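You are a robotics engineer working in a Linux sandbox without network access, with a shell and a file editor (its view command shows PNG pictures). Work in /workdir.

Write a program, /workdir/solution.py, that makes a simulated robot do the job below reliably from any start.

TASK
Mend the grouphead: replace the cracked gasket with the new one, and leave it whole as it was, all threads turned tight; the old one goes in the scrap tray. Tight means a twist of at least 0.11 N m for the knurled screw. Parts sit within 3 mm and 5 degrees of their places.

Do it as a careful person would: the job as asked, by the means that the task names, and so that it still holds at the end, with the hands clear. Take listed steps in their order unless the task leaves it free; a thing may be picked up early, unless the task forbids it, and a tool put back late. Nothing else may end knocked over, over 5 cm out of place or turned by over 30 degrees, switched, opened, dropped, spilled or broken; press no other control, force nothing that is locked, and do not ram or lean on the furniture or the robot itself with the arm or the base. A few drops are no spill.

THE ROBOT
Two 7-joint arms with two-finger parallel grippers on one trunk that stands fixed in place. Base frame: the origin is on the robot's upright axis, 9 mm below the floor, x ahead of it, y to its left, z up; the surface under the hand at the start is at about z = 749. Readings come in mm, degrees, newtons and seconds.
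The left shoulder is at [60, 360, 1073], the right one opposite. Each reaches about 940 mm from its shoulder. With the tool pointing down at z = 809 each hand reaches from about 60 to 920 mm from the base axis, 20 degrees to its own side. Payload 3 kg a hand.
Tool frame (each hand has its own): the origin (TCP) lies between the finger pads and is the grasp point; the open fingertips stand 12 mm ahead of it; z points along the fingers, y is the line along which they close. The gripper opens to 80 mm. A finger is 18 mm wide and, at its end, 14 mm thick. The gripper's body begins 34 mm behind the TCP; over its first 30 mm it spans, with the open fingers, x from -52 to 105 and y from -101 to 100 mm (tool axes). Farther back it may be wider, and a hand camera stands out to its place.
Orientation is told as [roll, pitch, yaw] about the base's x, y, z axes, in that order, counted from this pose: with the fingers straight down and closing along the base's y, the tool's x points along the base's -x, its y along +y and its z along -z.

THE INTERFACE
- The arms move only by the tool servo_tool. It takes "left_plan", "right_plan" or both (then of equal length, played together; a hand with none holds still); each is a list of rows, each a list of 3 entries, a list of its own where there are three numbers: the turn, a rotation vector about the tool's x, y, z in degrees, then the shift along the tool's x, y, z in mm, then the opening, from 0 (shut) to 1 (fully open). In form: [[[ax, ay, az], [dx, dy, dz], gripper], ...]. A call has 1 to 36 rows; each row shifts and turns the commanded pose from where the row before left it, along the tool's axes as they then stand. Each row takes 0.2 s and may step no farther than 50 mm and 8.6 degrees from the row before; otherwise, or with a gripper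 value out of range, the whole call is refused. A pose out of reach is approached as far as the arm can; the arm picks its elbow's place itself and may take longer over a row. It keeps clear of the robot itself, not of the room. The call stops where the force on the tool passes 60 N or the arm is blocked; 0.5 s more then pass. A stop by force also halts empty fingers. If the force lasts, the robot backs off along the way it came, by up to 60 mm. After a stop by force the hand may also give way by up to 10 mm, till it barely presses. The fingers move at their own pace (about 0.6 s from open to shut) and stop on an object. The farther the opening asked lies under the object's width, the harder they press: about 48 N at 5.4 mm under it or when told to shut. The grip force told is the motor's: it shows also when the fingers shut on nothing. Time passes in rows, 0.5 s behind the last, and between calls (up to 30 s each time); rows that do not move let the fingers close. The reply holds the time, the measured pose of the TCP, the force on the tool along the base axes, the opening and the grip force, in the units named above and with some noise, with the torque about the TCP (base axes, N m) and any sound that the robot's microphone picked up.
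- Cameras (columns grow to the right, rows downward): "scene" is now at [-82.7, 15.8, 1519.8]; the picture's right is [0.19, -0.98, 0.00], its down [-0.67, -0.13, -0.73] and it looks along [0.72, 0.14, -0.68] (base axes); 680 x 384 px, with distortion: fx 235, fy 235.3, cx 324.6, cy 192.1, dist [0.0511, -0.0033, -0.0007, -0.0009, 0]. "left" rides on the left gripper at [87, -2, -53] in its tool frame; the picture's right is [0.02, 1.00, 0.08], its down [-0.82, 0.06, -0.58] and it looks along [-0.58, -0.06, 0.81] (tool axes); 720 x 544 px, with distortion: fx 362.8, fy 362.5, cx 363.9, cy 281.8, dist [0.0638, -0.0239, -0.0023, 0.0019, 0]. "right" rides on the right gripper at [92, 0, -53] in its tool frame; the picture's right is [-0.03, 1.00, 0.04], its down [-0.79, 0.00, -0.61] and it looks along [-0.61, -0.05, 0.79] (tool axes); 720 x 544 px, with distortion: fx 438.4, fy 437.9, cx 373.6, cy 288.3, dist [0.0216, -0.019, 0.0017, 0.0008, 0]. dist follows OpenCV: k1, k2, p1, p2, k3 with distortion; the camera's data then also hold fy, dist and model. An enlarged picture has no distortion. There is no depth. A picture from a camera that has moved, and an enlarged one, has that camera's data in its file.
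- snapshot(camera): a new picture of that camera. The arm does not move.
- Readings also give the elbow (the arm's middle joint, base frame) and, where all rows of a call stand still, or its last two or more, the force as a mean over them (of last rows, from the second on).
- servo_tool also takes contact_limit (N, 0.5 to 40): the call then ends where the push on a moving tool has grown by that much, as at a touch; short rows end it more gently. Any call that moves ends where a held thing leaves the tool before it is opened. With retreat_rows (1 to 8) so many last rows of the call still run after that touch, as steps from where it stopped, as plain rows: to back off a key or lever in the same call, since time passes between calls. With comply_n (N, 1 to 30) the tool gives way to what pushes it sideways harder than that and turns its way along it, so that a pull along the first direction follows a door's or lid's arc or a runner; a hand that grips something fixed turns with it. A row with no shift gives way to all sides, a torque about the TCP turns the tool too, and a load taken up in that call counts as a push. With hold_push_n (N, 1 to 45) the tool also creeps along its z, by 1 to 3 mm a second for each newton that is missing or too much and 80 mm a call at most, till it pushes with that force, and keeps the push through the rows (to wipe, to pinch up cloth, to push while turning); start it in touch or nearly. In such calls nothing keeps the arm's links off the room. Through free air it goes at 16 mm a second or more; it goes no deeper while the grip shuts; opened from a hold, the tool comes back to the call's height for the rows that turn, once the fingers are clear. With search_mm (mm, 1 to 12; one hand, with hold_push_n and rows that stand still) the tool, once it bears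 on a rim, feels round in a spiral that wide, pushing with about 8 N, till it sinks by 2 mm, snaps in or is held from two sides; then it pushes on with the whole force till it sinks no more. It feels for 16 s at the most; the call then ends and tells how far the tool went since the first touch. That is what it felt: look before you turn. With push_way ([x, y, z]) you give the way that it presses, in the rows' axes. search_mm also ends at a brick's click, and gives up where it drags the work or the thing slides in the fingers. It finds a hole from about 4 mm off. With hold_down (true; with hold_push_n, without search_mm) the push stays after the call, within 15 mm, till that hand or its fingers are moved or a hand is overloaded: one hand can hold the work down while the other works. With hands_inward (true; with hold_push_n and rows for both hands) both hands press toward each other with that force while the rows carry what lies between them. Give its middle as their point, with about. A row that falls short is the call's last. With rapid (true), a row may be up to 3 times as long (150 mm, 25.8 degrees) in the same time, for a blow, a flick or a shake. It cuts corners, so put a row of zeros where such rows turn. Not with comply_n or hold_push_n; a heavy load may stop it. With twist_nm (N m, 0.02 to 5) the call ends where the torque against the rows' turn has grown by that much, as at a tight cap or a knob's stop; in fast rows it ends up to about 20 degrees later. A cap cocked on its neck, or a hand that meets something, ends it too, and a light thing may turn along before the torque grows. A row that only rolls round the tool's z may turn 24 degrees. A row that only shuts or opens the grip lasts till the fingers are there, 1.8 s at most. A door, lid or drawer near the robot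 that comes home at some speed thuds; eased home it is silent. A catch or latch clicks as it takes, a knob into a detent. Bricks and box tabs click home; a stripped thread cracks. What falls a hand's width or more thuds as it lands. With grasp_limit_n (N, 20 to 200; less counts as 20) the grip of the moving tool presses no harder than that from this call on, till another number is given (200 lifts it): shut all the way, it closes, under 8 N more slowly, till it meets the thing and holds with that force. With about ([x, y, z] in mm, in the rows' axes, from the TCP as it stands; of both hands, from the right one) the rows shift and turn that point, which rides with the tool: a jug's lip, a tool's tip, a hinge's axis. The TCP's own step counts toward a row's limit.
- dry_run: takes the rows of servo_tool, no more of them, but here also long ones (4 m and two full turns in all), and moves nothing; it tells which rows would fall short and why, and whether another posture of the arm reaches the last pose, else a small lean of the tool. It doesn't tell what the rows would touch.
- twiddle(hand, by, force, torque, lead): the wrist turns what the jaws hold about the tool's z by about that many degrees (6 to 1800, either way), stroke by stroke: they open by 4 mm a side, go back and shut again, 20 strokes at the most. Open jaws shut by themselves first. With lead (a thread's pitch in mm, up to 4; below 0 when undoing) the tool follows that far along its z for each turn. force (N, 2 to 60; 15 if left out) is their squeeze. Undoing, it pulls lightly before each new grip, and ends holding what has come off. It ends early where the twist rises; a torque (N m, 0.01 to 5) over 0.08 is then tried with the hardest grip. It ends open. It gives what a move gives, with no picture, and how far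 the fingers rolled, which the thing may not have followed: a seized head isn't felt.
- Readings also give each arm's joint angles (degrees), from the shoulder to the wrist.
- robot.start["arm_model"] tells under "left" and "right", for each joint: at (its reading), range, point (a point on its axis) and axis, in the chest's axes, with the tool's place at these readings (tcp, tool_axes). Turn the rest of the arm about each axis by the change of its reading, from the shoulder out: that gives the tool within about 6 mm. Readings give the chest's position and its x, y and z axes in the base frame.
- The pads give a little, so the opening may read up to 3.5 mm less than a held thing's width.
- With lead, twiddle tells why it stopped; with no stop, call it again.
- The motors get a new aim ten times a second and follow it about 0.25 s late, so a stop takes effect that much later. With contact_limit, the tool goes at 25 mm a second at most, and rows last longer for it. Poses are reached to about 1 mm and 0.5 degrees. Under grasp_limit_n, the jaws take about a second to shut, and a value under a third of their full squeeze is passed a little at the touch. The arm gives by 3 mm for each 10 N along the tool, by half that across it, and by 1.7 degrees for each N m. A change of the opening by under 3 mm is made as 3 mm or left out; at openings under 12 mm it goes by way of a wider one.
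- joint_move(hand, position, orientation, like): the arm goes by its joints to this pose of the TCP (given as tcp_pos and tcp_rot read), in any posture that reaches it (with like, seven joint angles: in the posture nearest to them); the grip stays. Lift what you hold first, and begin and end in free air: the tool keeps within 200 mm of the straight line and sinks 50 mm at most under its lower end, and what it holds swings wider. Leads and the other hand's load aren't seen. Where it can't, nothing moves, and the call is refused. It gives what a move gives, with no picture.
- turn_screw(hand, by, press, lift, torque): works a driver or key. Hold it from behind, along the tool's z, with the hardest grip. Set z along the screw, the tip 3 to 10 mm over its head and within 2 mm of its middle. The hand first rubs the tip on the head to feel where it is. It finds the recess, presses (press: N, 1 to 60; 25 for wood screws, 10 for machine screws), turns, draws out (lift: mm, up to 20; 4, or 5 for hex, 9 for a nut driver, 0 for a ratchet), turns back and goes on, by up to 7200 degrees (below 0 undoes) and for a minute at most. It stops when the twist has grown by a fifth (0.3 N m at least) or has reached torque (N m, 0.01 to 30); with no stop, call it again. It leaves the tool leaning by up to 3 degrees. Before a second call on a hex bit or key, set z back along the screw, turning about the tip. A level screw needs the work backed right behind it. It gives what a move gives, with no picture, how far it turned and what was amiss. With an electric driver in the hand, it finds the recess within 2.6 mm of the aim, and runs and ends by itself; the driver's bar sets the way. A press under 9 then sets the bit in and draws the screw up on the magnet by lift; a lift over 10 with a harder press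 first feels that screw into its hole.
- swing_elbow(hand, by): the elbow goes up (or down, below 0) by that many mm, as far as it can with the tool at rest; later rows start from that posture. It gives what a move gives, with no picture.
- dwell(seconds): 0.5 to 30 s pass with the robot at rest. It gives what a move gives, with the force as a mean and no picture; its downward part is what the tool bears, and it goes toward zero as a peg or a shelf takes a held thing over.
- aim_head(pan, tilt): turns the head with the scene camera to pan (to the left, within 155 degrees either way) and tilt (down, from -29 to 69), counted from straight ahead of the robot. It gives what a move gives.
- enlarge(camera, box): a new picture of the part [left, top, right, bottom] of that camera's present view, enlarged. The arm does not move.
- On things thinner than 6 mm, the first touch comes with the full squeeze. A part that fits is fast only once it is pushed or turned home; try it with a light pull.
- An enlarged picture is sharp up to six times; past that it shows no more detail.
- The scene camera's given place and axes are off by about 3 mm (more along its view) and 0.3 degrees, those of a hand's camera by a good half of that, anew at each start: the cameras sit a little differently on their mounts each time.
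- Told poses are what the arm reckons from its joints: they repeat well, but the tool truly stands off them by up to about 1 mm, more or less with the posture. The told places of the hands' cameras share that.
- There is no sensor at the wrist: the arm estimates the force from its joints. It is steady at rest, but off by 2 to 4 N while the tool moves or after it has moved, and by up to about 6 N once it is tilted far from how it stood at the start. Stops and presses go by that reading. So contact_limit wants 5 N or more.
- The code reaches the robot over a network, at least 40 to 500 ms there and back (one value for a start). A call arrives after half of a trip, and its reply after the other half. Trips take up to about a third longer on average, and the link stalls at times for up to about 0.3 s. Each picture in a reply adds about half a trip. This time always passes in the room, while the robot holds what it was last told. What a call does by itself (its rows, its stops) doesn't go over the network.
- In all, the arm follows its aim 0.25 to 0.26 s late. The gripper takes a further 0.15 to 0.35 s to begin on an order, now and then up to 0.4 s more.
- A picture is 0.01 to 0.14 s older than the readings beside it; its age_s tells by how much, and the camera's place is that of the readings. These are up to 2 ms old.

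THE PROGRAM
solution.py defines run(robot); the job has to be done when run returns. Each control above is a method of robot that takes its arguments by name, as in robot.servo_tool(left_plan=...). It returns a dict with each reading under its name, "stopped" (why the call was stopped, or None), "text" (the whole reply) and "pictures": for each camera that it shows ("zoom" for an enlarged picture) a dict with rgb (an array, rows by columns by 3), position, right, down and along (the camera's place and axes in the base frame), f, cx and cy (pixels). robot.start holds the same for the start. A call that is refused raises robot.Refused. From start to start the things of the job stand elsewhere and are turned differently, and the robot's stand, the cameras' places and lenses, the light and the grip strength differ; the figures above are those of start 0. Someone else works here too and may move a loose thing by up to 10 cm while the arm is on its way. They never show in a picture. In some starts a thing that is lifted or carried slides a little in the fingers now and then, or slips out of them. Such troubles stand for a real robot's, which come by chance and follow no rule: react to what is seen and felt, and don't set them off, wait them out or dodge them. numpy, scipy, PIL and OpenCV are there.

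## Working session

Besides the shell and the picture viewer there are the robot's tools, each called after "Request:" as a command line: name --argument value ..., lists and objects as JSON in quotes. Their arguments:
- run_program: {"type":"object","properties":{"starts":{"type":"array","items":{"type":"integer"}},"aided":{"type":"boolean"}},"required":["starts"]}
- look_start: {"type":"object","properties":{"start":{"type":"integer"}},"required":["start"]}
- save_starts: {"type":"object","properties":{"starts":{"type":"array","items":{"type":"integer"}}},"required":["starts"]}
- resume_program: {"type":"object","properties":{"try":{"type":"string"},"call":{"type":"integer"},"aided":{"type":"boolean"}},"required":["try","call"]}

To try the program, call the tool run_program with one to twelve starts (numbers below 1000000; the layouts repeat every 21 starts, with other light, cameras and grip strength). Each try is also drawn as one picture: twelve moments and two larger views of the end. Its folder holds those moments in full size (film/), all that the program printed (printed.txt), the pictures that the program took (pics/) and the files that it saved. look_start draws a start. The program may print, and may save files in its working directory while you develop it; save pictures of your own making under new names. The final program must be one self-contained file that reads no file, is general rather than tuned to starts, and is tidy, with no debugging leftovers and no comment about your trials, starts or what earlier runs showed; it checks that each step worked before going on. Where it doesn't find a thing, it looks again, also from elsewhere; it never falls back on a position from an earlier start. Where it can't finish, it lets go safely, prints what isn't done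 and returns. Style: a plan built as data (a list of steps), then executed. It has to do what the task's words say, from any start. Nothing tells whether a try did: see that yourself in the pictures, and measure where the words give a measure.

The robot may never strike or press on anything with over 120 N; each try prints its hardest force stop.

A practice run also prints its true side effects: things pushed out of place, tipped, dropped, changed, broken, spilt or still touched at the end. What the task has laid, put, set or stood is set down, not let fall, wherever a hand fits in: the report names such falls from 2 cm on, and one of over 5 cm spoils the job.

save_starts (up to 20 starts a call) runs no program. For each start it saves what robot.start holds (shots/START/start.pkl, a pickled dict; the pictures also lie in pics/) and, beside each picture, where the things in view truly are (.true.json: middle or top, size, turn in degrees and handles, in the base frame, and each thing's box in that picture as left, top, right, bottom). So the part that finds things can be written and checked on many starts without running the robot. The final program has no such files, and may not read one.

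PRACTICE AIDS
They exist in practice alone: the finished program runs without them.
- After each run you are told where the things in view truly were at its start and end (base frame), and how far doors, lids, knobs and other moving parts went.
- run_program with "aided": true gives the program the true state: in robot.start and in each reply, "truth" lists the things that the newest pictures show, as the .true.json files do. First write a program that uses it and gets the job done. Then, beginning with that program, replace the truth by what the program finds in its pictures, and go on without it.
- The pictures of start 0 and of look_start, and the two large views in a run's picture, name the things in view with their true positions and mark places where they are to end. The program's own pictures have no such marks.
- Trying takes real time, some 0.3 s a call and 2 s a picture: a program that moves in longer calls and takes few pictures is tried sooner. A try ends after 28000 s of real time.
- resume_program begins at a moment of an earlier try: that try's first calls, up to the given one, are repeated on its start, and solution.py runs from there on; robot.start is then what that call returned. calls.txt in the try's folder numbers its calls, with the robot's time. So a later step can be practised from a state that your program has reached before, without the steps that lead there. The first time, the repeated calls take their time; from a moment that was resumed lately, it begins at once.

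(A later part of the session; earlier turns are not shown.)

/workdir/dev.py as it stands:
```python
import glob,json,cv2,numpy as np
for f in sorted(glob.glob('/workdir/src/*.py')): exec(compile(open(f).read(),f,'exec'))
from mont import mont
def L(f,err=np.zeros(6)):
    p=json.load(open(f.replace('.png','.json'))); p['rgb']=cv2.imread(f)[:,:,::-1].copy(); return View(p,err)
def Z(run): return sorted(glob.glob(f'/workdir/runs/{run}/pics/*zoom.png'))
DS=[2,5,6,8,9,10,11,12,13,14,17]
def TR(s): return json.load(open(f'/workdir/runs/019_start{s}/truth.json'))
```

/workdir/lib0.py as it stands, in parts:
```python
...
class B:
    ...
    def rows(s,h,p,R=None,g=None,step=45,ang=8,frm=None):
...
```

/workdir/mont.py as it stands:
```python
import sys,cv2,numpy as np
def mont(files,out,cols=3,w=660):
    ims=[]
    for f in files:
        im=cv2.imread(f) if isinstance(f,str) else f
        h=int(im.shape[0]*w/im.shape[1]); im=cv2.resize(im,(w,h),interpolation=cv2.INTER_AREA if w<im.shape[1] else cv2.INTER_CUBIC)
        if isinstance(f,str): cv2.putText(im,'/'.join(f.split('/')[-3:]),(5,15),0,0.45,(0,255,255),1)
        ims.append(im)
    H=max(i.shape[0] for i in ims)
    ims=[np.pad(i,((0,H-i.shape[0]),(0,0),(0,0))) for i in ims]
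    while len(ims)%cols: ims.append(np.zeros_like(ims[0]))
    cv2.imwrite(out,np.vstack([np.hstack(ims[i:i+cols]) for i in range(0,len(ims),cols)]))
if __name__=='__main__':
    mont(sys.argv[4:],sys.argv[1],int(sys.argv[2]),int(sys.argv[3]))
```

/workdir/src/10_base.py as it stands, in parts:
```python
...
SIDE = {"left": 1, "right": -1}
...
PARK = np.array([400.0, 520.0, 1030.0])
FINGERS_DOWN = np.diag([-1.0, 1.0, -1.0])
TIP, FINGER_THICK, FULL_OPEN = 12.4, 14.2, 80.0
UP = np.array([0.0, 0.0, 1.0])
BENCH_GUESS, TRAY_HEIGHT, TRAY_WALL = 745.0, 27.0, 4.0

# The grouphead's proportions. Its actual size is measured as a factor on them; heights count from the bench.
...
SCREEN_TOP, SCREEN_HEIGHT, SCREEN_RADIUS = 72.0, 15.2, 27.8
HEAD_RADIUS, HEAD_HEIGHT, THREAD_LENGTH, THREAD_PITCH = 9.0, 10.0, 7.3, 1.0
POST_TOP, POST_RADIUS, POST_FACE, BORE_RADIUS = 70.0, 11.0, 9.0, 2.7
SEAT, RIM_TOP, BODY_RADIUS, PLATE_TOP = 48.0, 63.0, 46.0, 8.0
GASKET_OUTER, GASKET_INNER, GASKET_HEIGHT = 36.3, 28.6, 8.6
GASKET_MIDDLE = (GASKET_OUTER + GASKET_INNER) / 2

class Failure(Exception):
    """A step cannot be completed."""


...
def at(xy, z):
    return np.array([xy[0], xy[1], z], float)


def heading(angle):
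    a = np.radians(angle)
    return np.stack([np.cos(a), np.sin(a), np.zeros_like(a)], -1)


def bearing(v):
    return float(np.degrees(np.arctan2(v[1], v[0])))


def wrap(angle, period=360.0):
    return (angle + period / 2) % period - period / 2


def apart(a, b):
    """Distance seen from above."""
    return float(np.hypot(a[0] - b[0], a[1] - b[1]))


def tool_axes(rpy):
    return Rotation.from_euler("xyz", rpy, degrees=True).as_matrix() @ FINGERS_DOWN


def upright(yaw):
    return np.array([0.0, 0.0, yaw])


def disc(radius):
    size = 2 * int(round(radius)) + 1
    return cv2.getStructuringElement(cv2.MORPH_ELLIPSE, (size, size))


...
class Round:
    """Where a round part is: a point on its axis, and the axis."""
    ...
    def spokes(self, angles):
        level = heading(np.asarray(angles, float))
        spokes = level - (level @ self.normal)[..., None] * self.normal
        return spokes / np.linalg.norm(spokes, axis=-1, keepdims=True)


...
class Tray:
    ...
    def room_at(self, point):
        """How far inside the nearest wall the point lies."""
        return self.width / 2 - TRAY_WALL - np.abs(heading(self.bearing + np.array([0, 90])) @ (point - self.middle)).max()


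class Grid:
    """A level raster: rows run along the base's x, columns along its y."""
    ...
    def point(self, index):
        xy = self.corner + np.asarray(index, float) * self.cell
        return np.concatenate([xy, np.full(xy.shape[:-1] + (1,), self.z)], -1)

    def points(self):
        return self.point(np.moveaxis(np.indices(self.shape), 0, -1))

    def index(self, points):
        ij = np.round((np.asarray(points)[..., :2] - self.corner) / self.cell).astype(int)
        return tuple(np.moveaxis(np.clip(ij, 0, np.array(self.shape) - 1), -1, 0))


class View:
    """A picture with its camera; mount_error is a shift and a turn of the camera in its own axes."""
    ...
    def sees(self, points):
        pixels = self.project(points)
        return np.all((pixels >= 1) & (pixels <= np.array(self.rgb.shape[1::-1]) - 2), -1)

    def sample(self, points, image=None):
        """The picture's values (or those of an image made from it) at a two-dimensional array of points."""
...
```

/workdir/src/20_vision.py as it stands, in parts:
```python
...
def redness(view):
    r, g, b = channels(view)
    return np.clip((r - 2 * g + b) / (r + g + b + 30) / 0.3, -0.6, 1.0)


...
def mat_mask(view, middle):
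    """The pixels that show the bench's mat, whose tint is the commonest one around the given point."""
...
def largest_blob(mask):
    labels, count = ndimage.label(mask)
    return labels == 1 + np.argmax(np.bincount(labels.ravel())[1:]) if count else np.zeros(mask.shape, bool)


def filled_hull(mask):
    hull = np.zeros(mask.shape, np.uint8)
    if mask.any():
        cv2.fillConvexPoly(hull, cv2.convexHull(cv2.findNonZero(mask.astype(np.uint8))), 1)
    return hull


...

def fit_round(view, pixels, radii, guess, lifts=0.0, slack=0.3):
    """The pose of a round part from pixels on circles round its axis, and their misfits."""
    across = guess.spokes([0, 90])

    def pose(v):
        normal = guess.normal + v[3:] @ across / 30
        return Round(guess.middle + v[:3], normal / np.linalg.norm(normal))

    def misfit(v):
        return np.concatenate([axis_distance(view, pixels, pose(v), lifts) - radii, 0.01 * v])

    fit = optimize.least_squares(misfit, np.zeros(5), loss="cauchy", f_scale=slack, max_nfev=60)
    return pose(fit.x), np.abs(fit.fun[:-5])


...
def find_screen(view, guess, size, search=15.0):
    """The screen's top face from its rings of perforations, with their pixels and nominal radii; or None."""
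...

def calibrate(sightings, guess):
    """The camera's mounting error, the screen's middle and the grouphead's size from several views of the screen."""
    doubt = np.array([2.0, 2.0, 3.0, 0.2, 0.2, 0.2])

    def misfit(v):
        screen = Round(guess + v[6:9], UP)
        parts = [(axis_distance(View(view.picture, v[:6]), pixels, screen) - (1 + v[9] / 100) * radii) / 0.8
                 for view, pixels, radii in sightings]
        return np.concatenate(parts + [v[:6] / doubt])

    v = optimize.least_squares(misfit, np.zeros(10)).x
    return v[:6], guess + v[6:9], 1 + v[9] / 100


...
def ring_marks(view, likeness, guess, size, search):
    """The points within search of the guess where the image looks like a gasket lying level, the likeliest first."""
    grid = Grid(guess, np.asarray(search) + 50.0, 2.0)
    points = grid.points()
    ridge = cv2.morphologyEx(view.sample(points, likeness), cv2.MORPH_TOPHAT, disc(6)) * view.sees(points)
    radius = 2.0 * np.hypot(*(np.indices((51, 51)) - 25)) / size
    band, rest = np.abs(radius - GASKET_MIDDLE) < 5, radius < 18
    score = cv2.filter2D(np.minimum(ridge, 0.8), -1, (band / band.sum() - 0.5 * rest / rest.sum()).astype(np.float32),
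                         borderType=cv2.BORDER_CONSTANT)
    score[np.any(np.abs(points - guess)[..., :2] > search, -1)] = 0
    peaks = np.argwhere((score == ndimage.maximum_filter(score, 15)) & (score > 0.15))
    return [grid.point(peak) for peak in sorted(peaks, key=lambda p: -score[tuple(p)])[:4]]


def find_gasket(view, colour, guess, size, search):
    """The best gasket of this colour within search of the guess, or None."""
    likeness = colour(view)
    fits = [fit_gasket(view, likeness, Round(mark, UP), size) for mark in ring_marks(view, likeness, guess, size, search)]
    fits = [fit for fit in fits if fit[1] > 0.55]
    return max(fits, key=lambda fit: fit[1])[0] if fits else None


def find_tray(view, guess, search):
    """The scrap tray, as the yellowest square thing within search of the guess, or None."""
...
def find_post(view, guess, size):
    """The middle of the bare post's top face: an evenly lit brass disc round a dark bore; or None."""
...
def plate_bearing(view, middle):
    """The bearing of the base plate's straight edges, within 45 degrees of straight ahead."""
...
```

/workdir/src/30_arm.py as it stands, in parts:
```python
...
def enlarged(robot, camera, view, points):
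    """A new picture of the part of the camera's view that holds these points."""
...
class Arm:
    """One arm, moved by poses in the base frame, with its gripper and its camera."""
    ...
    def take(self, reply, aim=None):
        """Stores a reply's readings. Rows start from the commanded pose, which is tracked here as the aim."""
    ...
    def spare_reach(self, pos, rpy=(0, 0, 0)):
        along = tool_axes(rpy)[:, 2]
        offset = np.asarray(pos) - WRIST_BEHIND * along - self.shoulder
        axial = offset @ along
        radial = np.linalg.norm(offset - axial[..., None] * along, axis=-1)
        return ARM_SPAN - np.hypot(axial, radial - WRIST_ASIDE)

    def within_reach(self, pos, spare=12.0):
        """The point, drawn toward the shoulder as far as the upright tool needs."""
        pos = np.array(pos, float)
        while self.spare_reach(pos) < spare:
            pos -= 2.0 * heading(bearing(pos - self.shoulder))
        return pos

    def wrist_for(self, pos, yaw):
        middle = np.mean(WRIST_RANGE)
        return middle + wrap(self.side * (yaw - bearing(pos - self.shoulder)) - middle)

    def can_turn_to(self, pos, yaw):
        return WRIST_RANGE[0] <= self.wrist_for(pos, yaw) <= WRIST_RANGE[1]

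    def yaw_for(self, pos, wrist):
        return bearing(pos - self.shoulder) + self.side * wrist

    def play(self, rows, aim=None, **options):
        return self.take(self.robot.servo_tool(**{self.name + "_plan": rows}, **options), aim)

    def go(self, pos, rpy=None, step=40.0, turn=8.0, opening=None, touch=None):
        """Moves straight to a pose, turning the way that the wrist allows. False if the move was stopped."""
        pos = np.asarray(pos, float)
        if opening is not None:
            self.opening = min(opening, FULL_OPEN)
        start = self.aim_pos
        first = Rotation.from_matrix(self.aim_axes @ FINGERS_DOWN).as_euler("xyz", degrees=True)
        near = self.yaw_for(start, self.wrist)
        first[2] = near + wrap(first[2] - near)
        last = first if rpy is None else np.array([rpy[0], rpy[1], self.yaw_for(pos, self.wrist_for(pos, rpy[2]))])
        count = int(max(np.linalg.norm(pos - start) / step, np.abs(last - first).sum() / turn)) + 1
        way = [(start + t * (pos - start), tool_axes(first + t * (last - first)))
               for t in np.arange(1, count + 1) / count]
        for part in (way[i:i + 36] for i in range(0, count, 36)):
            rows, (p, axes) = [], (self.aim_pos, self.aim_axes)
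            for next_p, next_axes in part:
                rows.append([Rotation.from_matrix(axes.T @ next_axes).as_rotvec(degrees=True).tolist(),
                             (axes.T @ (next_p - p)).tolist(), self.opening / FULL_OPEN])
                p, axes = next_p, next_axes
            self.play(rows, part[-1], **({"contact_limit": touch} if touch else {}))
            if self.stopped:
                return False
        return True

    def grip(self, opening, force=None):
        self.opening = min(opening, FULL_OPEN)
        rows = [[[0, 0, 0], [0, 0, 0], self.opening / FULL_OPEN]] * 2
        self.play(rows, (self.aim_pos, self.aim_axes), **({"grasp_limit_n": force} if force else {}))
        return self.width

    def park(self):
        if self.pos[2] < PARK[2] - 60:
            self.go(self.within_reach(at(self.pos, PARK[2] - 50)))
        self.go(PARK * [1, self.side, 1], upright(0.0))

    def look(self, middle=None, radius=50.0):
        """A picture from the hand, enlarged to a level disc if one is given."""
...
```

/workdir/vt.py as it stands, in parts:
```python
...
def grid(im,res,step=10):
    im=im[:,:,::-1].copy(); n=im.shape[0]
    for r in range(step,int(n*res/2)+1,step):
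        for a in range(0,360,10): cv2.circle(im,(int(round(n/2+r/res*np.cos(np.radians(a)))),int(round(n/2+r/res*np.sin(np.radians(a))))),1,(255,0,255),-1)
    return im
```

View /tmp/m.png

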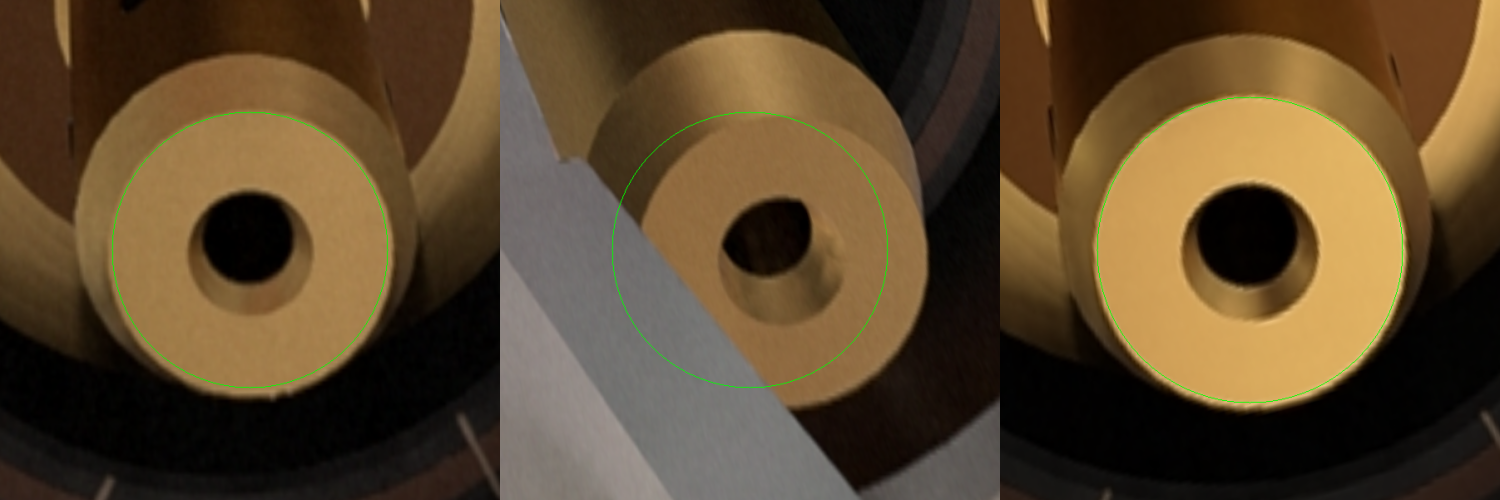

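```bash
cd /workdir && python3 - <<'E'
s=open('src/20_vision.py').read()
s=s.replace("ndimage.maximum_filter(score, 15)) & (score > 0.15)","ndimage.maximum_filter(score, 41)) & (score > 0.15)")
s+='''class Bench:
    """What the head camera shows: where the mat is free, and how high things may stand on the rest of it."""

    def __init__(self, view, z):
        self.view, self.z = view, z
        self.grid = Grid(at(WORK_MIDDLE, z), (420, 720), 4.0)
        self.points = self.grid.points()
        mat = mat_mask(view, at(WORK_MIDDLE, z))
        hidden = [view.sample(self.points + lift * UP, mat) < 0.5 for lift in range(0, 120, 4)]
        free = ~hidden[0] & view.sees(self.points)
        top = filled_hull(largest_blob(free))
        self.room = ndimage.distance_transform_edt(ndimage.binary_closing(free) * top) * self.grid.cell
        self.height = 4.0 * np.cumprod(hidden, 0).sum(0) * cv2.erode(top, disc(4))
        self.tray = find_tray(view, at(WORK_MIDDLE, z), WORK_HALF)
        if self.tray:
            self.cap(self.tray.middle, self.tray.width, TRAY_HEIGHT + 3)

    def cap(self, middle, radius, height):
        near = np.linalg.norm((self.points - middle)[..., :2], axis=-1) < radius
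        self.height[near] = np.minimum(self.height[near], height)

    def add_fixture(self, axis, yaw, size):
        ahead, aside = ((self.points - axis) @ heading(yaw + turn) / size for turn in (0, 90))
        self.height[(np.abs(ahead) < PLATE_HALF + 8) & (np.abs(aside) < PLATE_HALF + 8)] = size * PLATE_TOP
        self.height[np.hypot(ahead, aside) < CLAMP_RADIUS] = size * CLAMP_TOP
        self.height[np.hypot(ahead - np.clip(ahead, 0, NECK_LENGTH), aside) < BODY_RADIUS] = size * POST_TOP

    def fixture_marks(self):
        """The middles of the things that are as broad as the grouphead's base plate, the nearest first."""
        things = ndimage.binary_fill_holes(ndimage.binary_closing(self.height > 0, iterations=2))
        depth = ndimage.distance_transform_edt(things) * self.grid.cell
        score = np.minimum(depth, PLATE_HALF) - 0.3 * self.points[..., 0]
        peaks = np.argwhere((score == ndimage.maximum_filter(score, 15)) & (depth > 0.65 * PLATE_HALF))
        marks = [self.grid.point(peak) for peak in sorted(peaks, key=lambda p: -score[tuple(p)])]
        return [mark for mark in marks if not self.tray or self.tray.room_at(mark) < 0][:3]

    def free_spot(self, wish, arms):
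        """A roomy place on the mat near the wished one, within easy reach of these arms."""
        reach = np.min([arm.spare_reach(self.points + TIP * UP) for arm in arms], 0)
        score = 4 * np.minimum(self.room, 85) + 4 * np.minimum(reach, 60) - np.linalg.norm(self.points - wish, axis=-1)
        score[(self.room < 48) | (reach < 15)] = -np.inf
        if not np.isfinite(score.max()):
            raise Failure("there is no free place on the bench")
        return self.points.reshape(-1, 3)[score.argmax()]

    def lowest(self, poses, outline):
        """For each pose, the lowest height of the TCP at which these points of the hand clear all things."""
        height = self.z + cv2.dilate(self.height, disc(3))
        offsets = [outline @ axes.T for _, axes in poses]
        return np.array([np.max(height[self.grid.index(pos + offset)] - offset[:, 2])
                         for (pos, _), offset in zip(poses, offsets)])


'''
s=s.replace('''def fit_round(''','''def at_height(view, point, z):
    """The point, moved along the camera's line of sight to a known height."""
    return view.position + (point - view.position) * (z - view.position[2]) / (point[2] - view.position[2])


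def fit_round(''')
open('src/20_vision.py','w').write(s)

s=open('src/10_base.py').read()
s=s.replace('''BENCH_GUESS, TRAY_HEIGHT, TRAY_WALL = 745.0, 27.0, 4.0
''','''HAND_BODY = np.array([[x, y, -31.0] for x in np.linspace(-52, 105, 10) for y in np.linspace(-101, 101, 13)
                      if x < 55 or abs(y) < 70])
LOAD = np.array([[x, y, TIP + 4] for x in range(-36, 37, 18) for y in range(-72, 73, 18)])

# The bench: the part of it that is searched, and the scrap tray.
WORK_MIDDLE, WORK_HALF, BENCH_GUESS = np.array([740.0, 0.0]), np.array([250.0, 580.0]), 745.0
TRAY_HEIGHT, TRAY_WALL, TRAY_FLOOR = 27.0, 4.0, 4.0
''')
s=s.replace("SEAT, RIM_TOP, BODY_RADIUS, PLATE_TOP = 48.0, 63.0, 46.0, 8.0","SEAT, BODY_RADIUS, NECK_LENGTH = 48.0, 46.0, 70.0\nPLATE_TOP, PLATE_HALF, CLAMP_TOP, CLAMP_RADIUS = 8.0, 87.0, 36.0, 66.0")
open('src/10_base.py','w').write(s)

s=open('src/30_arm.py').read()
a=s.index('    def go(self'); b=s.index('    def grip(')
s=s[:a]+'''    def way_to(self, pos, rpy, step):
        """Poses along the straight line to this one, turning the way that the wrist allows."""
        start, pos = self.aim_pos, np.asarray(pos, float)
        first = Rotation.from_matrix(self.aim_axes @ FINGERS_DOWN).as_euler("xyz", degrees=True)
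        near = self.yaw_for(start, self.wrist)
        first[2] = near + wrap(first[2] - near)
        last = first if rpy is None else np.array([rpy[0], rpy[1], self.yaw_for(pos, self.wrist_for(pos, rpy[2]))])
        count = int(max(np.linalg.norm(pos - start) / step, np.abs(last - first).sum() / 8.0)) + 1
        return [(start + t * (pos - start), tool_axes(first + t * (last - first)))
                for t in np.arange(1, count + 1) / count]

    def follow(self, way, touch=None):
        """False if the move was stopped; with touch, that force stops it."""
        for part in (way[i:i + 36] for i in range(0, len(way), 36)):
            rows, (pos, axes) = [], (self.aim_pos, self.aim_axes)
            for next_pos, next_axes in part:
                rows.append([Rotation.from_matrix(axes.T @ next_axes).as_rotvec(degrees=True).tolist(),
                             (axes.T @ (next_pos - pos)).tolist(), self.opening / FULL_OPEN])
                pos, axes = next_pos, next_axes
            self.play(rows, part[-1], **({"contact_limit": touch} if touch else {}))
            if self.stopped:
                return False
        return True

    def go(self, pos, rpy=None, step=40.0, touch=None):
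        return self.follow(self.way_to(pos, rpy, step), touch)

    def feel(self, pos, rpy, force=6.0):
        """Creeps toward the pose. True if something was touched on the way."""
        return not self.go(pos, rpy, 1.5, force)

'''+s[b:]
s=s.replace('''    def park(self):
        if self.pos[2] < PARK[2] - 60:
            self.go(self.within_reach(at(self.pos, PARK[2] - 50)))
        self.go(PARK * [1, self.side, 1], upright(0.0))
''','''    def rise(self, z):
        if self.pos[2] < z - 2:
            self.go(self.within_reach(at(self.aim_pos, z), self.rpy, 0.0), step=25.0)

    def park(self):
        if np.linalg.norm(self.pos - PARK * [1, self.side, 1]) > 10:
            self.rise(PARK[2] - 100)
            self.go(PARK * [1, self.side, 1], upright(0.0))
''')
s=s.replace('''    def within_reach(self, pos, spare=12.0):
        """The point, drawn toward the shoulder as far as the upright tool needs."""
        pos = np.array(pos, float)
        while self.spare_reach(pos) < spare:''','''    def within_reach(self, pos, rpy=(0, 0, 0), spare=12.0):
        """The point, drawn toward the shoulder as far as needed."""
        pos = np.array(pos, float)
        while self.spare_reach(pos, rpy) < spare:''')
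open('src/30_arm.py','w').write(s)
E
cat > src/40_job.py <<'E'
# ---------------------------------------------------------------- the job

@dataclass
class Hold:
    """A gasket in a hand: the side of the tool on which its middle lies (1 for the tool's y), and the tool's lean."""
    arm: Arm
    side: int
    lean: float = 0.0

    def pose(self, middle, bottom, yaw, size):
        """The hand's pose for the gasket to lie level at this place."""
        rpy = np.array([0.0, self.lean, yaw])
        axes = tool_axes(rpy)
        wall = at(middle, bottom + 4.0) - self.side * size * GASKET_MIDDLE * axes[:, 1]
        return wall - (TIP - 3.0) * axes[:, 2], rpy


class Job:
    def __init__(self, robot):
        self.robot = robot
        self.arms = [Arm(robot, name) for name in SIDE]
        self.bench_z, self.size = BENCH_GUESS, 1.0
        self.bench = self.worker = self.axis = self.yaw = None
        self.head_top = self.seat_z = self.screen_at = self.old_at = None

    def level(self, height):
        return self.bench_z + self.size * height

    # ------------------------------------------------------------ looking

    def survey(self, pan=0.0):
        for arm in self.arms:
            arm.park()
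        self.robot.aim_head(pan=pan, tilt=43.0)
        whole = View(self.robot.snapshot(camera="scene")["pictures"]["scene"])
        corners = np.array([at(WORK_MIDDLE + WORK_HALF * [i, j], self.bench_z) for i in (-1, 1) for j in (-1, 1)])
        self.bench = Bench(View(enlarged(self.robot, "scene", whole, corners)), self.bench_z)
        if self.axis is not None:
            self.bench.add_fixture(self.axis, self.yaw, self.size)
        return self.bench

    def arm_for(self, point, preferred=None):
        if preferred and preferred.spare_reach(point + TIP * UP) > 10:
            return preferred
        return max(self.arms, key=lambda arm: arm.spare_reach(point))

    def look_at(self, arm, point, height, radius=None, wrist=0.0):
        pos = arm.within_reach(at(point, max(point[2] + height, self.level(TRAVEL))))
        self.travel(arm, pos, upright(arm.yaw_for(pos, wrist)), FULL_OPEN)
        return arm.look() if radius is None else arm.look(point, radius)

    def see_screen(self, guess, search):
        for wrist in (0.0, -70.0):
            view = self.look_at(self.worker, guess, 50.0 + search, 30.0 + search, wrist)
            found = find_screen(view, guess, self.size, search)
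            if found:
                return view, found[0]
        return None, None

    def see_post(self):
        """Measures the axis anew on the bare post, which also shows that the screen is off."""
        guess = at(self.axis, self.level(POST_TOP))
        marks = [find_post(self.look_at(self.worker, guess, 55.0, 45.0, wrist), guess, self.size)
                 for wrist in (-90.0, 90.0)]
        marks = [mark for mark in marks if mark is not None]
        if marks:
            self.axis = at(np.mean(marks, 0), self.bench_z)
        return bool(marks)

    def in_seat(self, colour):
        """The share of the seat's far half, which the rim does not hide, that shows a gasket of this colour."""
        top = at(self.axis, self.level(SEAT + GASKET_HEIGHT))
        view = self.look_at(self.worker, top, 110.0, 50.0)
        away = bearing(top - view.position) + np.arange(-80.0, 81.0, 4.0)
        band, inside = (view.sample(top + self.size * radius * heading(away)[None], colour(view))
                        for radius in (GASKET_MIDDLE - 1, GASKET_INNER - 9))
        return float(np.mean(band > np.percentile(inside, 25) + 0.6))

    def see_gasket(self, colour, preferred, hint=None):
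        """Finds a loose gasket, by the head camera and then from close by. Gives the hand that looked, too."""
        for pan, wrist in ((0.0, 0.0), (12.0, -70.0), (-12.0, 60.0)):
            view = self.survey(pan).view
            lying = self.level(GASKET_HEIGHT / 2)
            marks = ring_marks(view, colour(view), at(WORK_MIDDLE, lying), self.size, WORK_HALF)
            for mark in ([] if hint is None else [at(hint, lying)]) + marks[:3] + [at(self.axis, self.level(SEAT))]:
                arm = self.arm_for(mark, preferred)
                gasket = find_gasket(self.look_at(arm, mark, 150.0, wrist=wrist), colour, mark, self.size, 110.0)
                if gasket:
                    arm = self.arm_for(gasket.middle, preferred)
                    close = self.look_at(arm, gasket.middle, 90.0, 70.0, wrist)
                    gasket = find_gasket(close, colour, gasket.middle, self.size, 25.0)
                if gasket:
                    if gasket.tilt < 4 and abs(gasket.middle[2] - lying) < 8:
                        gasket = Round(at_height(close, gasket.middle, lying), UP)
                    self.bench.cap(gasket.middle, 46.0 * self.size, max(0.0, gasket.middle[2] - lying))
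                    return arm, gasket
        raise Failure("the gasket is nowhere to be seen")

    def see_tray(self, preferred):
        for pan, wrist in ((0.0, 0.0), (12.0, -70.0), (-12.0, 60.0)):
            tray = self.survey(pan).tray
            if tray:
                arm = self.arm_for(tray.middle, preferred)
                view = self.look_at(arm, tray.middle, 170.0, wrist=wrist)
                tray = find_tray(view, tray.middle, 110.0)
                if tray:
                    return arm, tray, view
        raise Failure("the scrap tray is nowhere to be seen")

    # ------------------------------------------------------------ moving

    def travel(self, arm, pos, rpy, opening):
        """Brings an empty hand to a pose in free air, over the top of all things."""
        for other in self.arms:
            if other is not arm:
                other.park()
        if apart(arm.pos, pos) > 3 or abs(wrap(arm.rpy[2] - rpy[2])) > 3:
            height = max(pos[2], self.level(TRAVEL))
            arm.rise(self.level(TRAVEL))
            if not arm.go(arm.within_reach(at(pos, height), rpy, 0.0), rpy) and "force" in arm.stopped:
                raise Failure("the hand met something on its way")
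        else:
            arm.rise(pos[2])
        if abs(arm.width - opening) > 2:
            arm.grip(opening)
        return np.linalg.norm(arm.aim_pos - pos) < 1.5 or arm.go(pos, rpy, 20.0)

    def best_pose(self, arm, poses, outline, costs=0.0):
        """The index of the pose that is easiest to reach with the hand clear of all things, or None."""
        lowest = self.bench.lowest([(pos, tool_axes(rpy)) for pos, rpy in poses], outline)
        crowding = np.maximum(lowest - [pos[2] for pos, _ in poses], 0)
        reach = np.array([arm.spare_reach(pos, rpy) if arm.can_turn_to(pos, rpy[2]) else -1.0 for pos, rpy in poses])
        wrist = np.array([arm.wrist_for(pos, rpy[2]) for pos, rpy in poses])
        cost = costs + 40 * (crowding > 0) + 2 * crowding - 0.5 * np.minimum(reach, 25) + 0.03 * np.abs(wrist - arm.wrist)
        return int(np.argmin(np.where(reach > 4, cost, np.inf))) if reach.max() > 4 else None

    def carry(self, arm, pos, rpy):
        """Takes a held part to just above a place, keeping as low as the things between allow."""
        held = arm.width
        way = [(arm.aim_pos, arm.aim_axes)] + arm.way_to(at(pos, arm.aim_pos[2]), rpy, 18.0)
        floor = self.bench.lowest(way, np.vstack([HAND_BODY, LOAD])) + 4.0
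        floor = ndimage.maximum_filter1d(np.maximum(floor, self.bench_z + TIP + 18), 3)
        steps = np.arange(len(way))
        heights = np.max(floor - 14.0 * np.abs(steps[:, None] - steps), 1)
        moved = arm.go(at(arm.aim_pos, heights[0]), step=10.0) \
            and arm.follow([(at(p, z), axes) for (p, axes), z in zip(way, heights)][1:])
        return moved and arm.width > held - 3.5

    def set_down(self, arm, pos, rpy, slack=5.0):
        """Lowers a held part till it touches. True if that was at the expected height."""
        if arm.pos[2] > pos[2] + 8 and not arm.go(pos + 6 * UP, rpy, 4.0, 7.0):
            return False
        return arm.feel(pos - slack * UP, rpy) and arm.pos[2] < pos[2] + slack

    def let_go(self, arm, play=8.0):
        arm.grip(arm.width + play)
        arm.go(arm.aim_pos + 25 * UP, step=8.0)

    # ------------------------------------------------------------ the screw

    def feel_head(self):
        """The height of the screw's head, or of what lies on the axis in its stead."""
        rpy = upright(self.yaw)
        self.travel(self.worker, at(self.axis, self.level(SCREEN_TOP + HEAD_HEIGHT + THREAD_LENGTH) + TIP + 6), rpy, 3.0)
        self.worker.feel(at(self.axis, self.level(SCREEN_TOP) + TIP - 2), rpy, 5.0)
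        return self.worker.pos[2] - TIP

    def straddle_head(self, top):
        rpy = upright(self.yaw)
        self.travel(self.worker, at(self.axis, top + TIP + 3), rpy, 2 * self.size * HEAD_RADIUS + 12)
        self.worker.go(at(self.axis, top + TIP - self.size * HEAD_HEIGHT + 2), rpy, 3.0, 6.0)

    def twiddle(self, by, **options):
        self.worker.take(self.robot.twiddle(hand=self.worker.name, by=by, **options))
        self.worker.opening = self.worker.width
        return self.worker.stopped

    def bears_twist(self):
        """Turns the screw on with the hardest grip. True if it resists with the full twist."""
        arm = self.worker
        arm.grip(0.0, 200)
        arm.play([[[0, 0, 1.5], [0, 0, 0], 0.0]] * 24, twist_nm=TIGHT_TWIST)
        resisted = "twist" in arm.stopped or "torque" in arm.stopped
        arm.grip(2 * self.size * HEAD_RADIUS + 12)
        return resisted

    # ------------------------------------------------------------ the gaskets

    def pull_gasket(self):
        """Grips the gasket in the seat at a notch, with one finger slid down along the post."""
        arm, size, rpy = self.worker, self.size, upright(self.yaw)
        notch = heading(self.yaw + 90.0 * arm.side)
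        beside = size * POST_RADIUS + FINGER_THICK + 8.0
        over = at(self.axis, self.level(SEAT + GASKET_HEIGHT) + TIP + 3)
        self.travel(arm, at(self.axis + (beside + 3) * notch, self.level(POST_TOP) + TIP + 6), rpy, 16.0)
        if not arm.go(over + (beside + 3) * notch, rpy, 3.0, 7.0):
            return None
        if not arm.go(over + (beside - 2.5) * notch, rpy, 0.7, 5.0):
            beside = (arm.pos - self.axis) @ notch - 0.7
        arm.feel(at(self.axis + beside * notch, self.level(SEAT) + TIP - 3), rpy, 8.0)
        if arm.pos[2] > self.level(SEAT) + TIP + 3:
            return None
        self.seat_z = arm.pos[2] - TIP
        arm.go(arm.pos + UP, rpy)
        arm.grip(12.0)
        arm.go(at(self.axis + size * GASKET_MIDDLE * notch, self.seat_z + TIP + 1), rpy, 1.5)
        return Hold(arm, -arm.side) if self.grip_wall(arm) else None

    def grip_wall(self, arm):
        if abs(arm.grip(0.0, 30) - self.size * (GASKET_OUTER - GASKET_INNER)) < 3.5:
            return True
        arm.grip(14.0)
        return False

    def pick_gasket(self, gasket, holds):
        """Grips a loose gasket by its wall in the easiest of these ways. None if that did not work."""
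        arm, bottom = holds[0].arm, gasket.middle[2] - self.size * GASKET_HEIGHT / 2
        choices = [(hold, yaw) for hold in holds for yaw in np.arange(0.0, 360.0, 10.0)]
        rises = [self.size * GASKET_MIDDLE * gasket.spokes(yaw - 90.0 * hold.side)[2] for hold, yaw in choices]
        poses = [hold.pose(gasket.middle, bottom + rise, yaw, self.size) for (hold, yaw), rise in zip(choices, rises)]
        fingers = [[0.0, side * (WALL_OPENING / 2 + FINGER_THICK), TIP - 3.0] for side in (-1, 1)]
        best = self.best_pose(arm, poses, np.vstack([HAND_BODY, fingers]), np.array([h.lean for h, _ in choices]))
        if best is None:
            raise Failure("the gasket lies out of reach")
        pos, rpy = poses[best]
        self.travel(arm, pos + 25 * UP, rpy, WALL_OPENING)
        if not arm.go(pos + 3 * UP, rpy, 3.0, 6.0) and arm.pos[2] > pos[2] + 3.5:
            return None
        if arm.feel(pos - (5 if gasket.tilt < 4 else 1) * UP, rpy):
            arm.go(at(pos, arm.pos[2] + 1), rpy)
        return choices[best][0] if self.grip_wall(arm) else None

    def lay_gasket(self, hold, places, bottom):
        """Sets the held gasket down at the easiest of these places, each a middle and a yaw of the hand."""
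        poses = [hold.pose(middle, bottom, yaw, self.size) for middle, yaw in places]
        best = self.best_pose(hold.arm, poses, HAND_BODY)
        if best is None or not self.carry(hold.arm, *poses[best]) or not self.set_down(hold.arm, *poses[best]):
            return False
        self.let_go(hold.arm)
        return True

    def lay_between_hands(self, hold):
        spot = self.bench.free_spot(at([self.axis[0] - 190, 0], self.bench_z), self.arms)
        if not self.lay_gasket(hold, [(spot, yaw) for yaw in np.arange(0.0, 360.0, 10.0)], self.bench_z):
            self.let_go(hold.arm)
        return spot

    def lay_in_tray(self, hold, tray):
        corners = tray.bearing + np.arange(45.0, 360.0, 90.0)
        places = [(tray.middle - 4 * heading(corner), corner + 90.0 * hold.side) for corner in corners]
        return self.lay_gasket(hold, places, self.bench_z + TRAY_FLOOR)

    def lower_into_place(self, pos, rpy):
        """Lowers a held part to the pose, feeling round it wherever the part lands on an edge."""
        arm = self.worker
        for shift in NUDGES:
            arm.go(at(pos + shift, arm.aim_pos[2]), rpy, 2.0)
            arm.feel(pos + shift - 3 * UP, rpy, 7.0)
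            if arm.pos[2] < pos[2] + 1.5:
                return True
            arm.go(arm.pos + 3 * UP, rpy)
        return False

    def insert_gasket(self, hold):
        arm = hold.arm
        pos, rpy = hold.pose(self.axis, self.seat_z, self.yaw, self.size)
        if not self.carry(arm, pos, rpy):
            return False
        expected = at(self.axis, self.seat_z + self.size * GASKET_HEIGHT / 2) + arm.pos - pos
        view = arm.look(expected, 55.0)
        gasket, share = fit_gasket(view, redness(view), Round(expected, UP), self.size)
        print("in hand", gasket.middle - expected, gasket.tilt, share)
        if share < 0.35 or gasket.tilt > 5:
            return False
        if not self.lower_into_place(pos + expected - at_height(view, gasket.middle, expected[2]), rpy):
            return False
        arm.grip(12.0)
        arm.go(arm.aim_pos + 30 * UP + heading(self.yaw + 90.0 * arm.side), rpy, 4.0)
        return True

    # ------------------------------------------------------------ the screen

    def pick_screen(self, screen, yaw):
        arm, rpy, width = self.worker, upright(yaw), 2 * self.size * SCREEN_RADIUS
        self.travel(arm, screen.middle + (TIP + 12) * UP, rpy, width + 14)
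        if arm.go(screen.middle + SCREEN_GRIP * UP, rpy, 3.0, 7.0) and abs(arm.grip(0.0, 25) - width) < 4:
            return True
        arm.grip(width + 14)
        return False

    def lay_screen_aside(self):
        arm = self.worker
        spot = self.bench.free_spot(self.axis + 200 * heading(bearing(arm.shoulder - self.axis) - 20 * arm.side), [arm])
        self.screen_at = at(spot, self.level(SCREEN_HEIGHT))
        pose = self.screen_at + SCREEN_GRIP * UP, upright(self.yaw)
        done = self.carry(arm, *pose) and self.set_down(arm, *pose)
        self.let_go(arm, 14.0)
        return done

    # ------------------------------------------------------------ the steps

    def find_grouphead(self):
        for pan in (0.0, 15.0, -15.0):
            for mark in self.survey(pan).fixture_marks():
                self.worker = self.arm_for(mark)
                _, screen = self.see_screen(at(mark, self.level(SCREEN_TOP)), 50.0)
                if screen:
                    return self.measure_grouphead(screen.middle)
        raise Failure("the grouphead is nowhere to be seen")

    def measure_grouphead(self, guess):
        """Views from all round give the axis, the size and the camera's error; a touch gives the height."""
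        arm, sightings = self.worker, []
        for wrist, height in ((0, 130), (0, 55), (85, 80), (-80, 55), (-165, 70)):
            view = self.look_at(arm, guess, height, 42.0, wrist)
            found = find_screen(view, guess, self.size)
            if found:
                sightings.append((view, *found[1:]))
        if len(sightings) < 3:
            raise Failure("the group screen cannot be measured")
        _, top, self.size = calibrate(sightings, guess)
        rpy = upright(arm.yaw_for(top, 0.0))
        self.travel(arm, top + (TIP + 12) * UP, rpy, 2 * self.size * HEAD_RADIUS + 12)
        if not arm.feel(top + (TIP - 10) * UP, rpy, 5.0):
            raise Failure("the group screen is not where it was seen")
        arm.mount_error, top, self.size = calibrate(sightings, at(top, arm.pos[2] - TIP), height_doubt=0.05)
        self.bench_z = top[2] - self.size * SCREEN_TOP
        self.axis = at(top, self.bench_z)
        self.yaw = plate_bearing(self.look_at(arm, top, 130.0), at(top, self.level(PLATE_TOP)))
        self.head_top = self.feel_head()
        print("measured", self.axis, self.size, self.yaw, arm.mount_error, top[2], (self.head_top - top[2]) / self.size)

    def undo_screw(self):
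        arm, top = self.worker, self.head_top
        for _ in range(9):
            self.straddle_head(top)
            if "come off" in self.twiddle(-1800, force=40, lead=-0.85 * self.size * THREAD_PITCH):
                arm.opening = 0.0
                arm.feel(at(self.axis, arm.pos[2] - 15), None, 5.0)
                return self.let_go(arm, 12.0)
            top = self.feel_head()
            print("rise", top - self.head_top)
        raise Failure("the screw does not come out of its thread")

    def remove_screen(self):
        for _ in range(3):
            self.survey()
            if self.pick_screen(Round(at(self.axis, self.level(SCREEN_TOP)), UP), self.yaw):
                self.lay_screen_aside()
            if self.see_post():
                return
        raise Failure("the screen does not come off")

    def remove_gasket(self):
        for _ in range(5):
            arm, tray, _ = self.see_tray(self.worker)
            hold = self.pull_gasket()
            if hold and arm is hold.arm and self.lay_in_tray(hold, tray):
                self.old_at = tray.middle
            elif hold:
                self.old_at = self.lay_between_hands(hold)
            share = self.in_seat(darkness)
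            print("dark share", share)
            if hold and share < 0.5:
                return
            self.see_post()
        raise Failure("the cracked gasket does not come out")

    def scrap_gasket(self):
        for _ in range(6):
            tray_arm, tray, view = self.see_tray(self.worker)
            gasket = find_gasket(view, darkness, at(tray.middle, self.level(GASKET_HEIGHT)), self.size, 40.0)
            print("in tray", gasket, gasket and tray.room_at(gasket.middle))
            if gasket and gasket.tilt < 8 and tray.room_at(gasket.middle) > 0.75 * self.size * GASKET_OUTER:
                return
            arm, gasket = self.see_gasket(darkness, tray_arm, self.old_at)
            hold = self.pick_gasket(gasket, [Hold(arm, side, lean) for side in (1, -1) for lean in LEANS])
            if hold and not (arm is tray_arm and self.lay_in_tray(hold, tray)):
                self.old_at = self.lay_between_hands(hold)
        raise Failure("the cracked gasket does not get into the scrap tray")

    def fit_gasket(self):
        self.see_post()
        for _ in range(7):
            arm, gasket = self.see_gasket(redness, self.worker)
            direct = arm is self.worker and arm.spare_reach(gasket.middle + TIP * UP) > 10 and gasket.tilt < 4
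            holds = [Hold(arm, -arm.side)] if direct else [Hold(arm, side, lean) for side in (1, -1) for lean in LEANS]
            hold = self.pick_gasket(gasket, holds)
            if hold and direct and self.insert_gasket(hold):
                share = self.in_seat(redness)
                print("red share", share)
                if share > 0.85:
                    return
            elif hold:
                self.lay_between_hands(hold)
        raise Failure("the new gasket does not go into its seat")

    def refit_screen(self):
        arm, rpy = self.worker, upright(self.yaw)
        self.see_post()
        for _ in range(4):
            self.survey()
            _, screen = self.see_screen(self.screen_at, 100.0)
            if screen:
                view, screen = self.see_screen(screen.middle, 15.0)
            if not screen:
                raise Failure("the screen is nowhere to be seen")
            print("screen", screen, self.screen_at)
            if screen.tilt < 4 and abs(screen.middle[2] - self.screen_at[2]) < 5:
                screen = Round(at_height(view, screen.middle, self.screen_at[2]), UP)
            if not self.pick_screen(screen, self.yaw):
                continue
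            pos = at(self.axis, self.level(SCREEN_TOP) + SCREEN_GRIP)
            if self.carry(arm, pos, rpy):
                expected = arm.pos - SCREEN_GRIP * UP
                found = find_screen(arm.look(expected, 40.0), expected, self.size)
                print("in hand", found and (found[0].middle - expected, found[0].tilt))
                if self.lower_into_place(pos, rpy):
                    self.let_go(arm, 14.0)
                    self.screen_at = at(self.axis, self.level(SCREEN_TOP))
                    _, screen = self.see_screen(self.screen_at, 15.0)
                    print("screen placed", screen and (screen.middle - self.screen_at, screen.tilt))
                    if screen and screen.tilt < 3 and apart(screen.middle, self.axis) < 2:
                        return
                    continue
            self.lay_screen_aside()
        raise Failure("the screen does not go back into its place")

    def tighten_screw(self):
        top = self.feel_head()
        for _ in range(10):
            print("rise", top - self.head_top)
            self.straddle_head(top)
            stopped = self.twiddle(1800, force=20, lead=0.95 * self.size * THREAD_PITCH, torque=0.15)
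            top = self.feel_head()
            if stopped and top < self.head_top + 1.0:
                self.straddle_head(top)
                if self.bears_twist():
                    print("rise", top - self.head_top)
                    return
        raise Failure("the screw does not come tight")

    def clear_hands(self):
        for arm in self.arms:
            arm.park()


PLAN = [
    ("find and measure the grouphead", Job.find_grouphead),
    ("undo the knurled screw", Job.undo_screw),
    ("lift off the screen with the screw", Job.remove_screen),
    ("take out the cracked gasket", Job.remove_gasket),
    ("put the cracked gasket in the scrap tray", Job.scrap_gasket),
    ("fit the new gasket", Job.fit_gasket),
    ("put back the screen with the screw", Job.refit_screen),
    ("turn the screw tight", Job.tighten_screw),
    ("clear the hands", Job.clear_hands),
]


def run(robot):
    job = Job(robot)
    for number, (name, step) in enumerate(PLAN):
        try:
            step(job)
        except (Failure, robot.Refused) as trouble:
            print(f"Stopped: {trouble}. Not done: {'; '.join(name for name, _ in PLAN[number:])}.")
            job.clear_hands()
            return
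        print(f"Done: {name}.")
E
python3 - <<'E'
s=open('/workdir/src/10_base.py').read()
s=s.replace('''

class Failure''','''
# The way of working.
TRAVEL, WALL_OPENING, SCREEN_GRIP, TIGHT_TWIST = 125.0, 24.0, 1.5, 0.2
LEANS = (0.0, 8.0, 16.0, 24.0, 32.0)
NUDGES = [np.zeros(3)] + [radius * np.array([np.cos(angle), np.sin(angle), 0.0])
                          for radius in (1.5, 3.0) for angle in np.radians([0, 180, 60, 240, 120, 300])]


class Failure''',1)
open('/workdir/src/10_base.py','w').write(s)
s=open('/workdir/src/20_vision.py').read()
s=s.replace("def calibrate(sightings, guess):","def calibrate(sightings, guess, height_doubt=100.0):").replace("[v[:6] / doubt])","[v[:6] / doubt, v[8:9] / height_doubt])")
open('/workdir/src/20_vision.py','w').write(s)
E
cat > debug_tail.py <<'E'


_run = run
def run(robot):
    import sys, traceback
    np.set_printoptions(precision=2, suppress=True, linewidth=200)
    log = open('log.txt', 'w')
    class Tee:
        def __init__(s, o): s.o = o
        def write(s, t): s.o.write(t); log.write(t); log.flush()
        def flush(s): s.o.flush()
    class P:
        Refused = robot.Refused
        start = robot.start
        n = 0
        def __getattr__(s, name):
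            f = getattr(robot, name)
            def g(**k):
                r = f(**k); P.n += 1
                st = '>'.join(x.name for x in traceback.extract_stack()[:-1] if x.filename.endswith('solution.py') and x.name not in ('run', 'play', 'follow', '<listcomp>'))
                h = k.get('hand') or ('left' if 'left_plan' in k else 'right' if 'right_plan' in k else None)
                t = '%d t%.0f %s %s ' % (P.n, r.get('time', -1), st, name if name != 'servo_tool' else '')
                if h: t += '%s %s %s w%.1f F%s M%.2f %s %s' % (h[0], r[h + '_tcp_pos'], r[h + '_tcp_rot'], r[h + '_width'], r[h + '_wrist_force'], r[h + '_moment'][2], r['stopped'] or '', {a: b for a, b in r.items() if 'sound' in a or 'heard' in a} or '')
                if name == 'twiddle': t += ' | ' + r['text'].split('\n')[0][:200]
                log.write(t + '\n'); log.flush()
                return r
            return g
    o = sys.stdout; sys.stdout = Tee(o)
    try: _run(P())
    finally: sys.stdout = o
E
cat > build.sh <<'E'
#!/bin/sh
cd /workdir; cat src/*.py > solution.py; [ "$1" = final ] || cat debug_tail.py >> solution.py; python3 -c "import ast;ast.parse(open('solution.py').read())"; python3 -m pyflakes solution.py 2>/dev/null; wc -l solution.py
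E
chmod +x build.sh; ./build.sh
cat > /tmp/t3.py <<'E'
import sys,time; sys.path.insert(0,'/workdir')
exec(open('/workdir/dev.py').read())
np.set_printoptions(precision=1,suppress=True,linewidth=200)
ims=[]
for s in DS:
    T=TR(s); z=Z(f'019_start{s}'); t0=time.time(); b=Bench(L(z[0]),745.); c=np.array(T['group screen']['centre'])
    print(s,[(m-c)[:2] for m in b.fixture_marks()],round(time.time()-t0,2))
    b.add_fixture(c,T['group screen']['yaw']+90,T['new gasket']['size'][0]/73.3)
    ims.append(np.dstack([b.room*2,b.height*3,b.height*2]).clip(0,255).astype(np.uint8)[::-1,::-1].copy())
mont(ims,'/tmp/m.png',4,400)
E
python3 /tmp/t3.py
```

```text
1086 solution.py
2 [array([13.,  5.]), array([133., 541.]), array([133., 545.])] 0.28
5 [array([25., -2.]), array([281., 486.]), array([289.,  22.])] 0.22
6 [array([19.,  1.]), array([19.,  5.]), array([19.,  9.])] 0.2
8 [array([22., -3.]), array([22.,  1.]), array([250., 481.])] 0.2
9 [array([33., -2.]), array([289., 154.]), array([289., 158.])] 0.22
10 [array([27.,  5.]), array([27.,  9.]), array([ 235., -171.])] 0.23
11 [array([20.,  7.]), array([20., 11.]), array([176.,  39.])] 0.21
12 [array([23., -7.]), array([23., -3.]), array([ 219., -219.])] 0.22
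13 [array([24.,  4.]), array([268.,  48.])] 0.21
14 [array([6., 0.]), array([6., 4.]), array([294., -16.])] 0.21
17 [array([22., 12.]), array([262.,  24.]), array([278.,  92.])] 0.2
```

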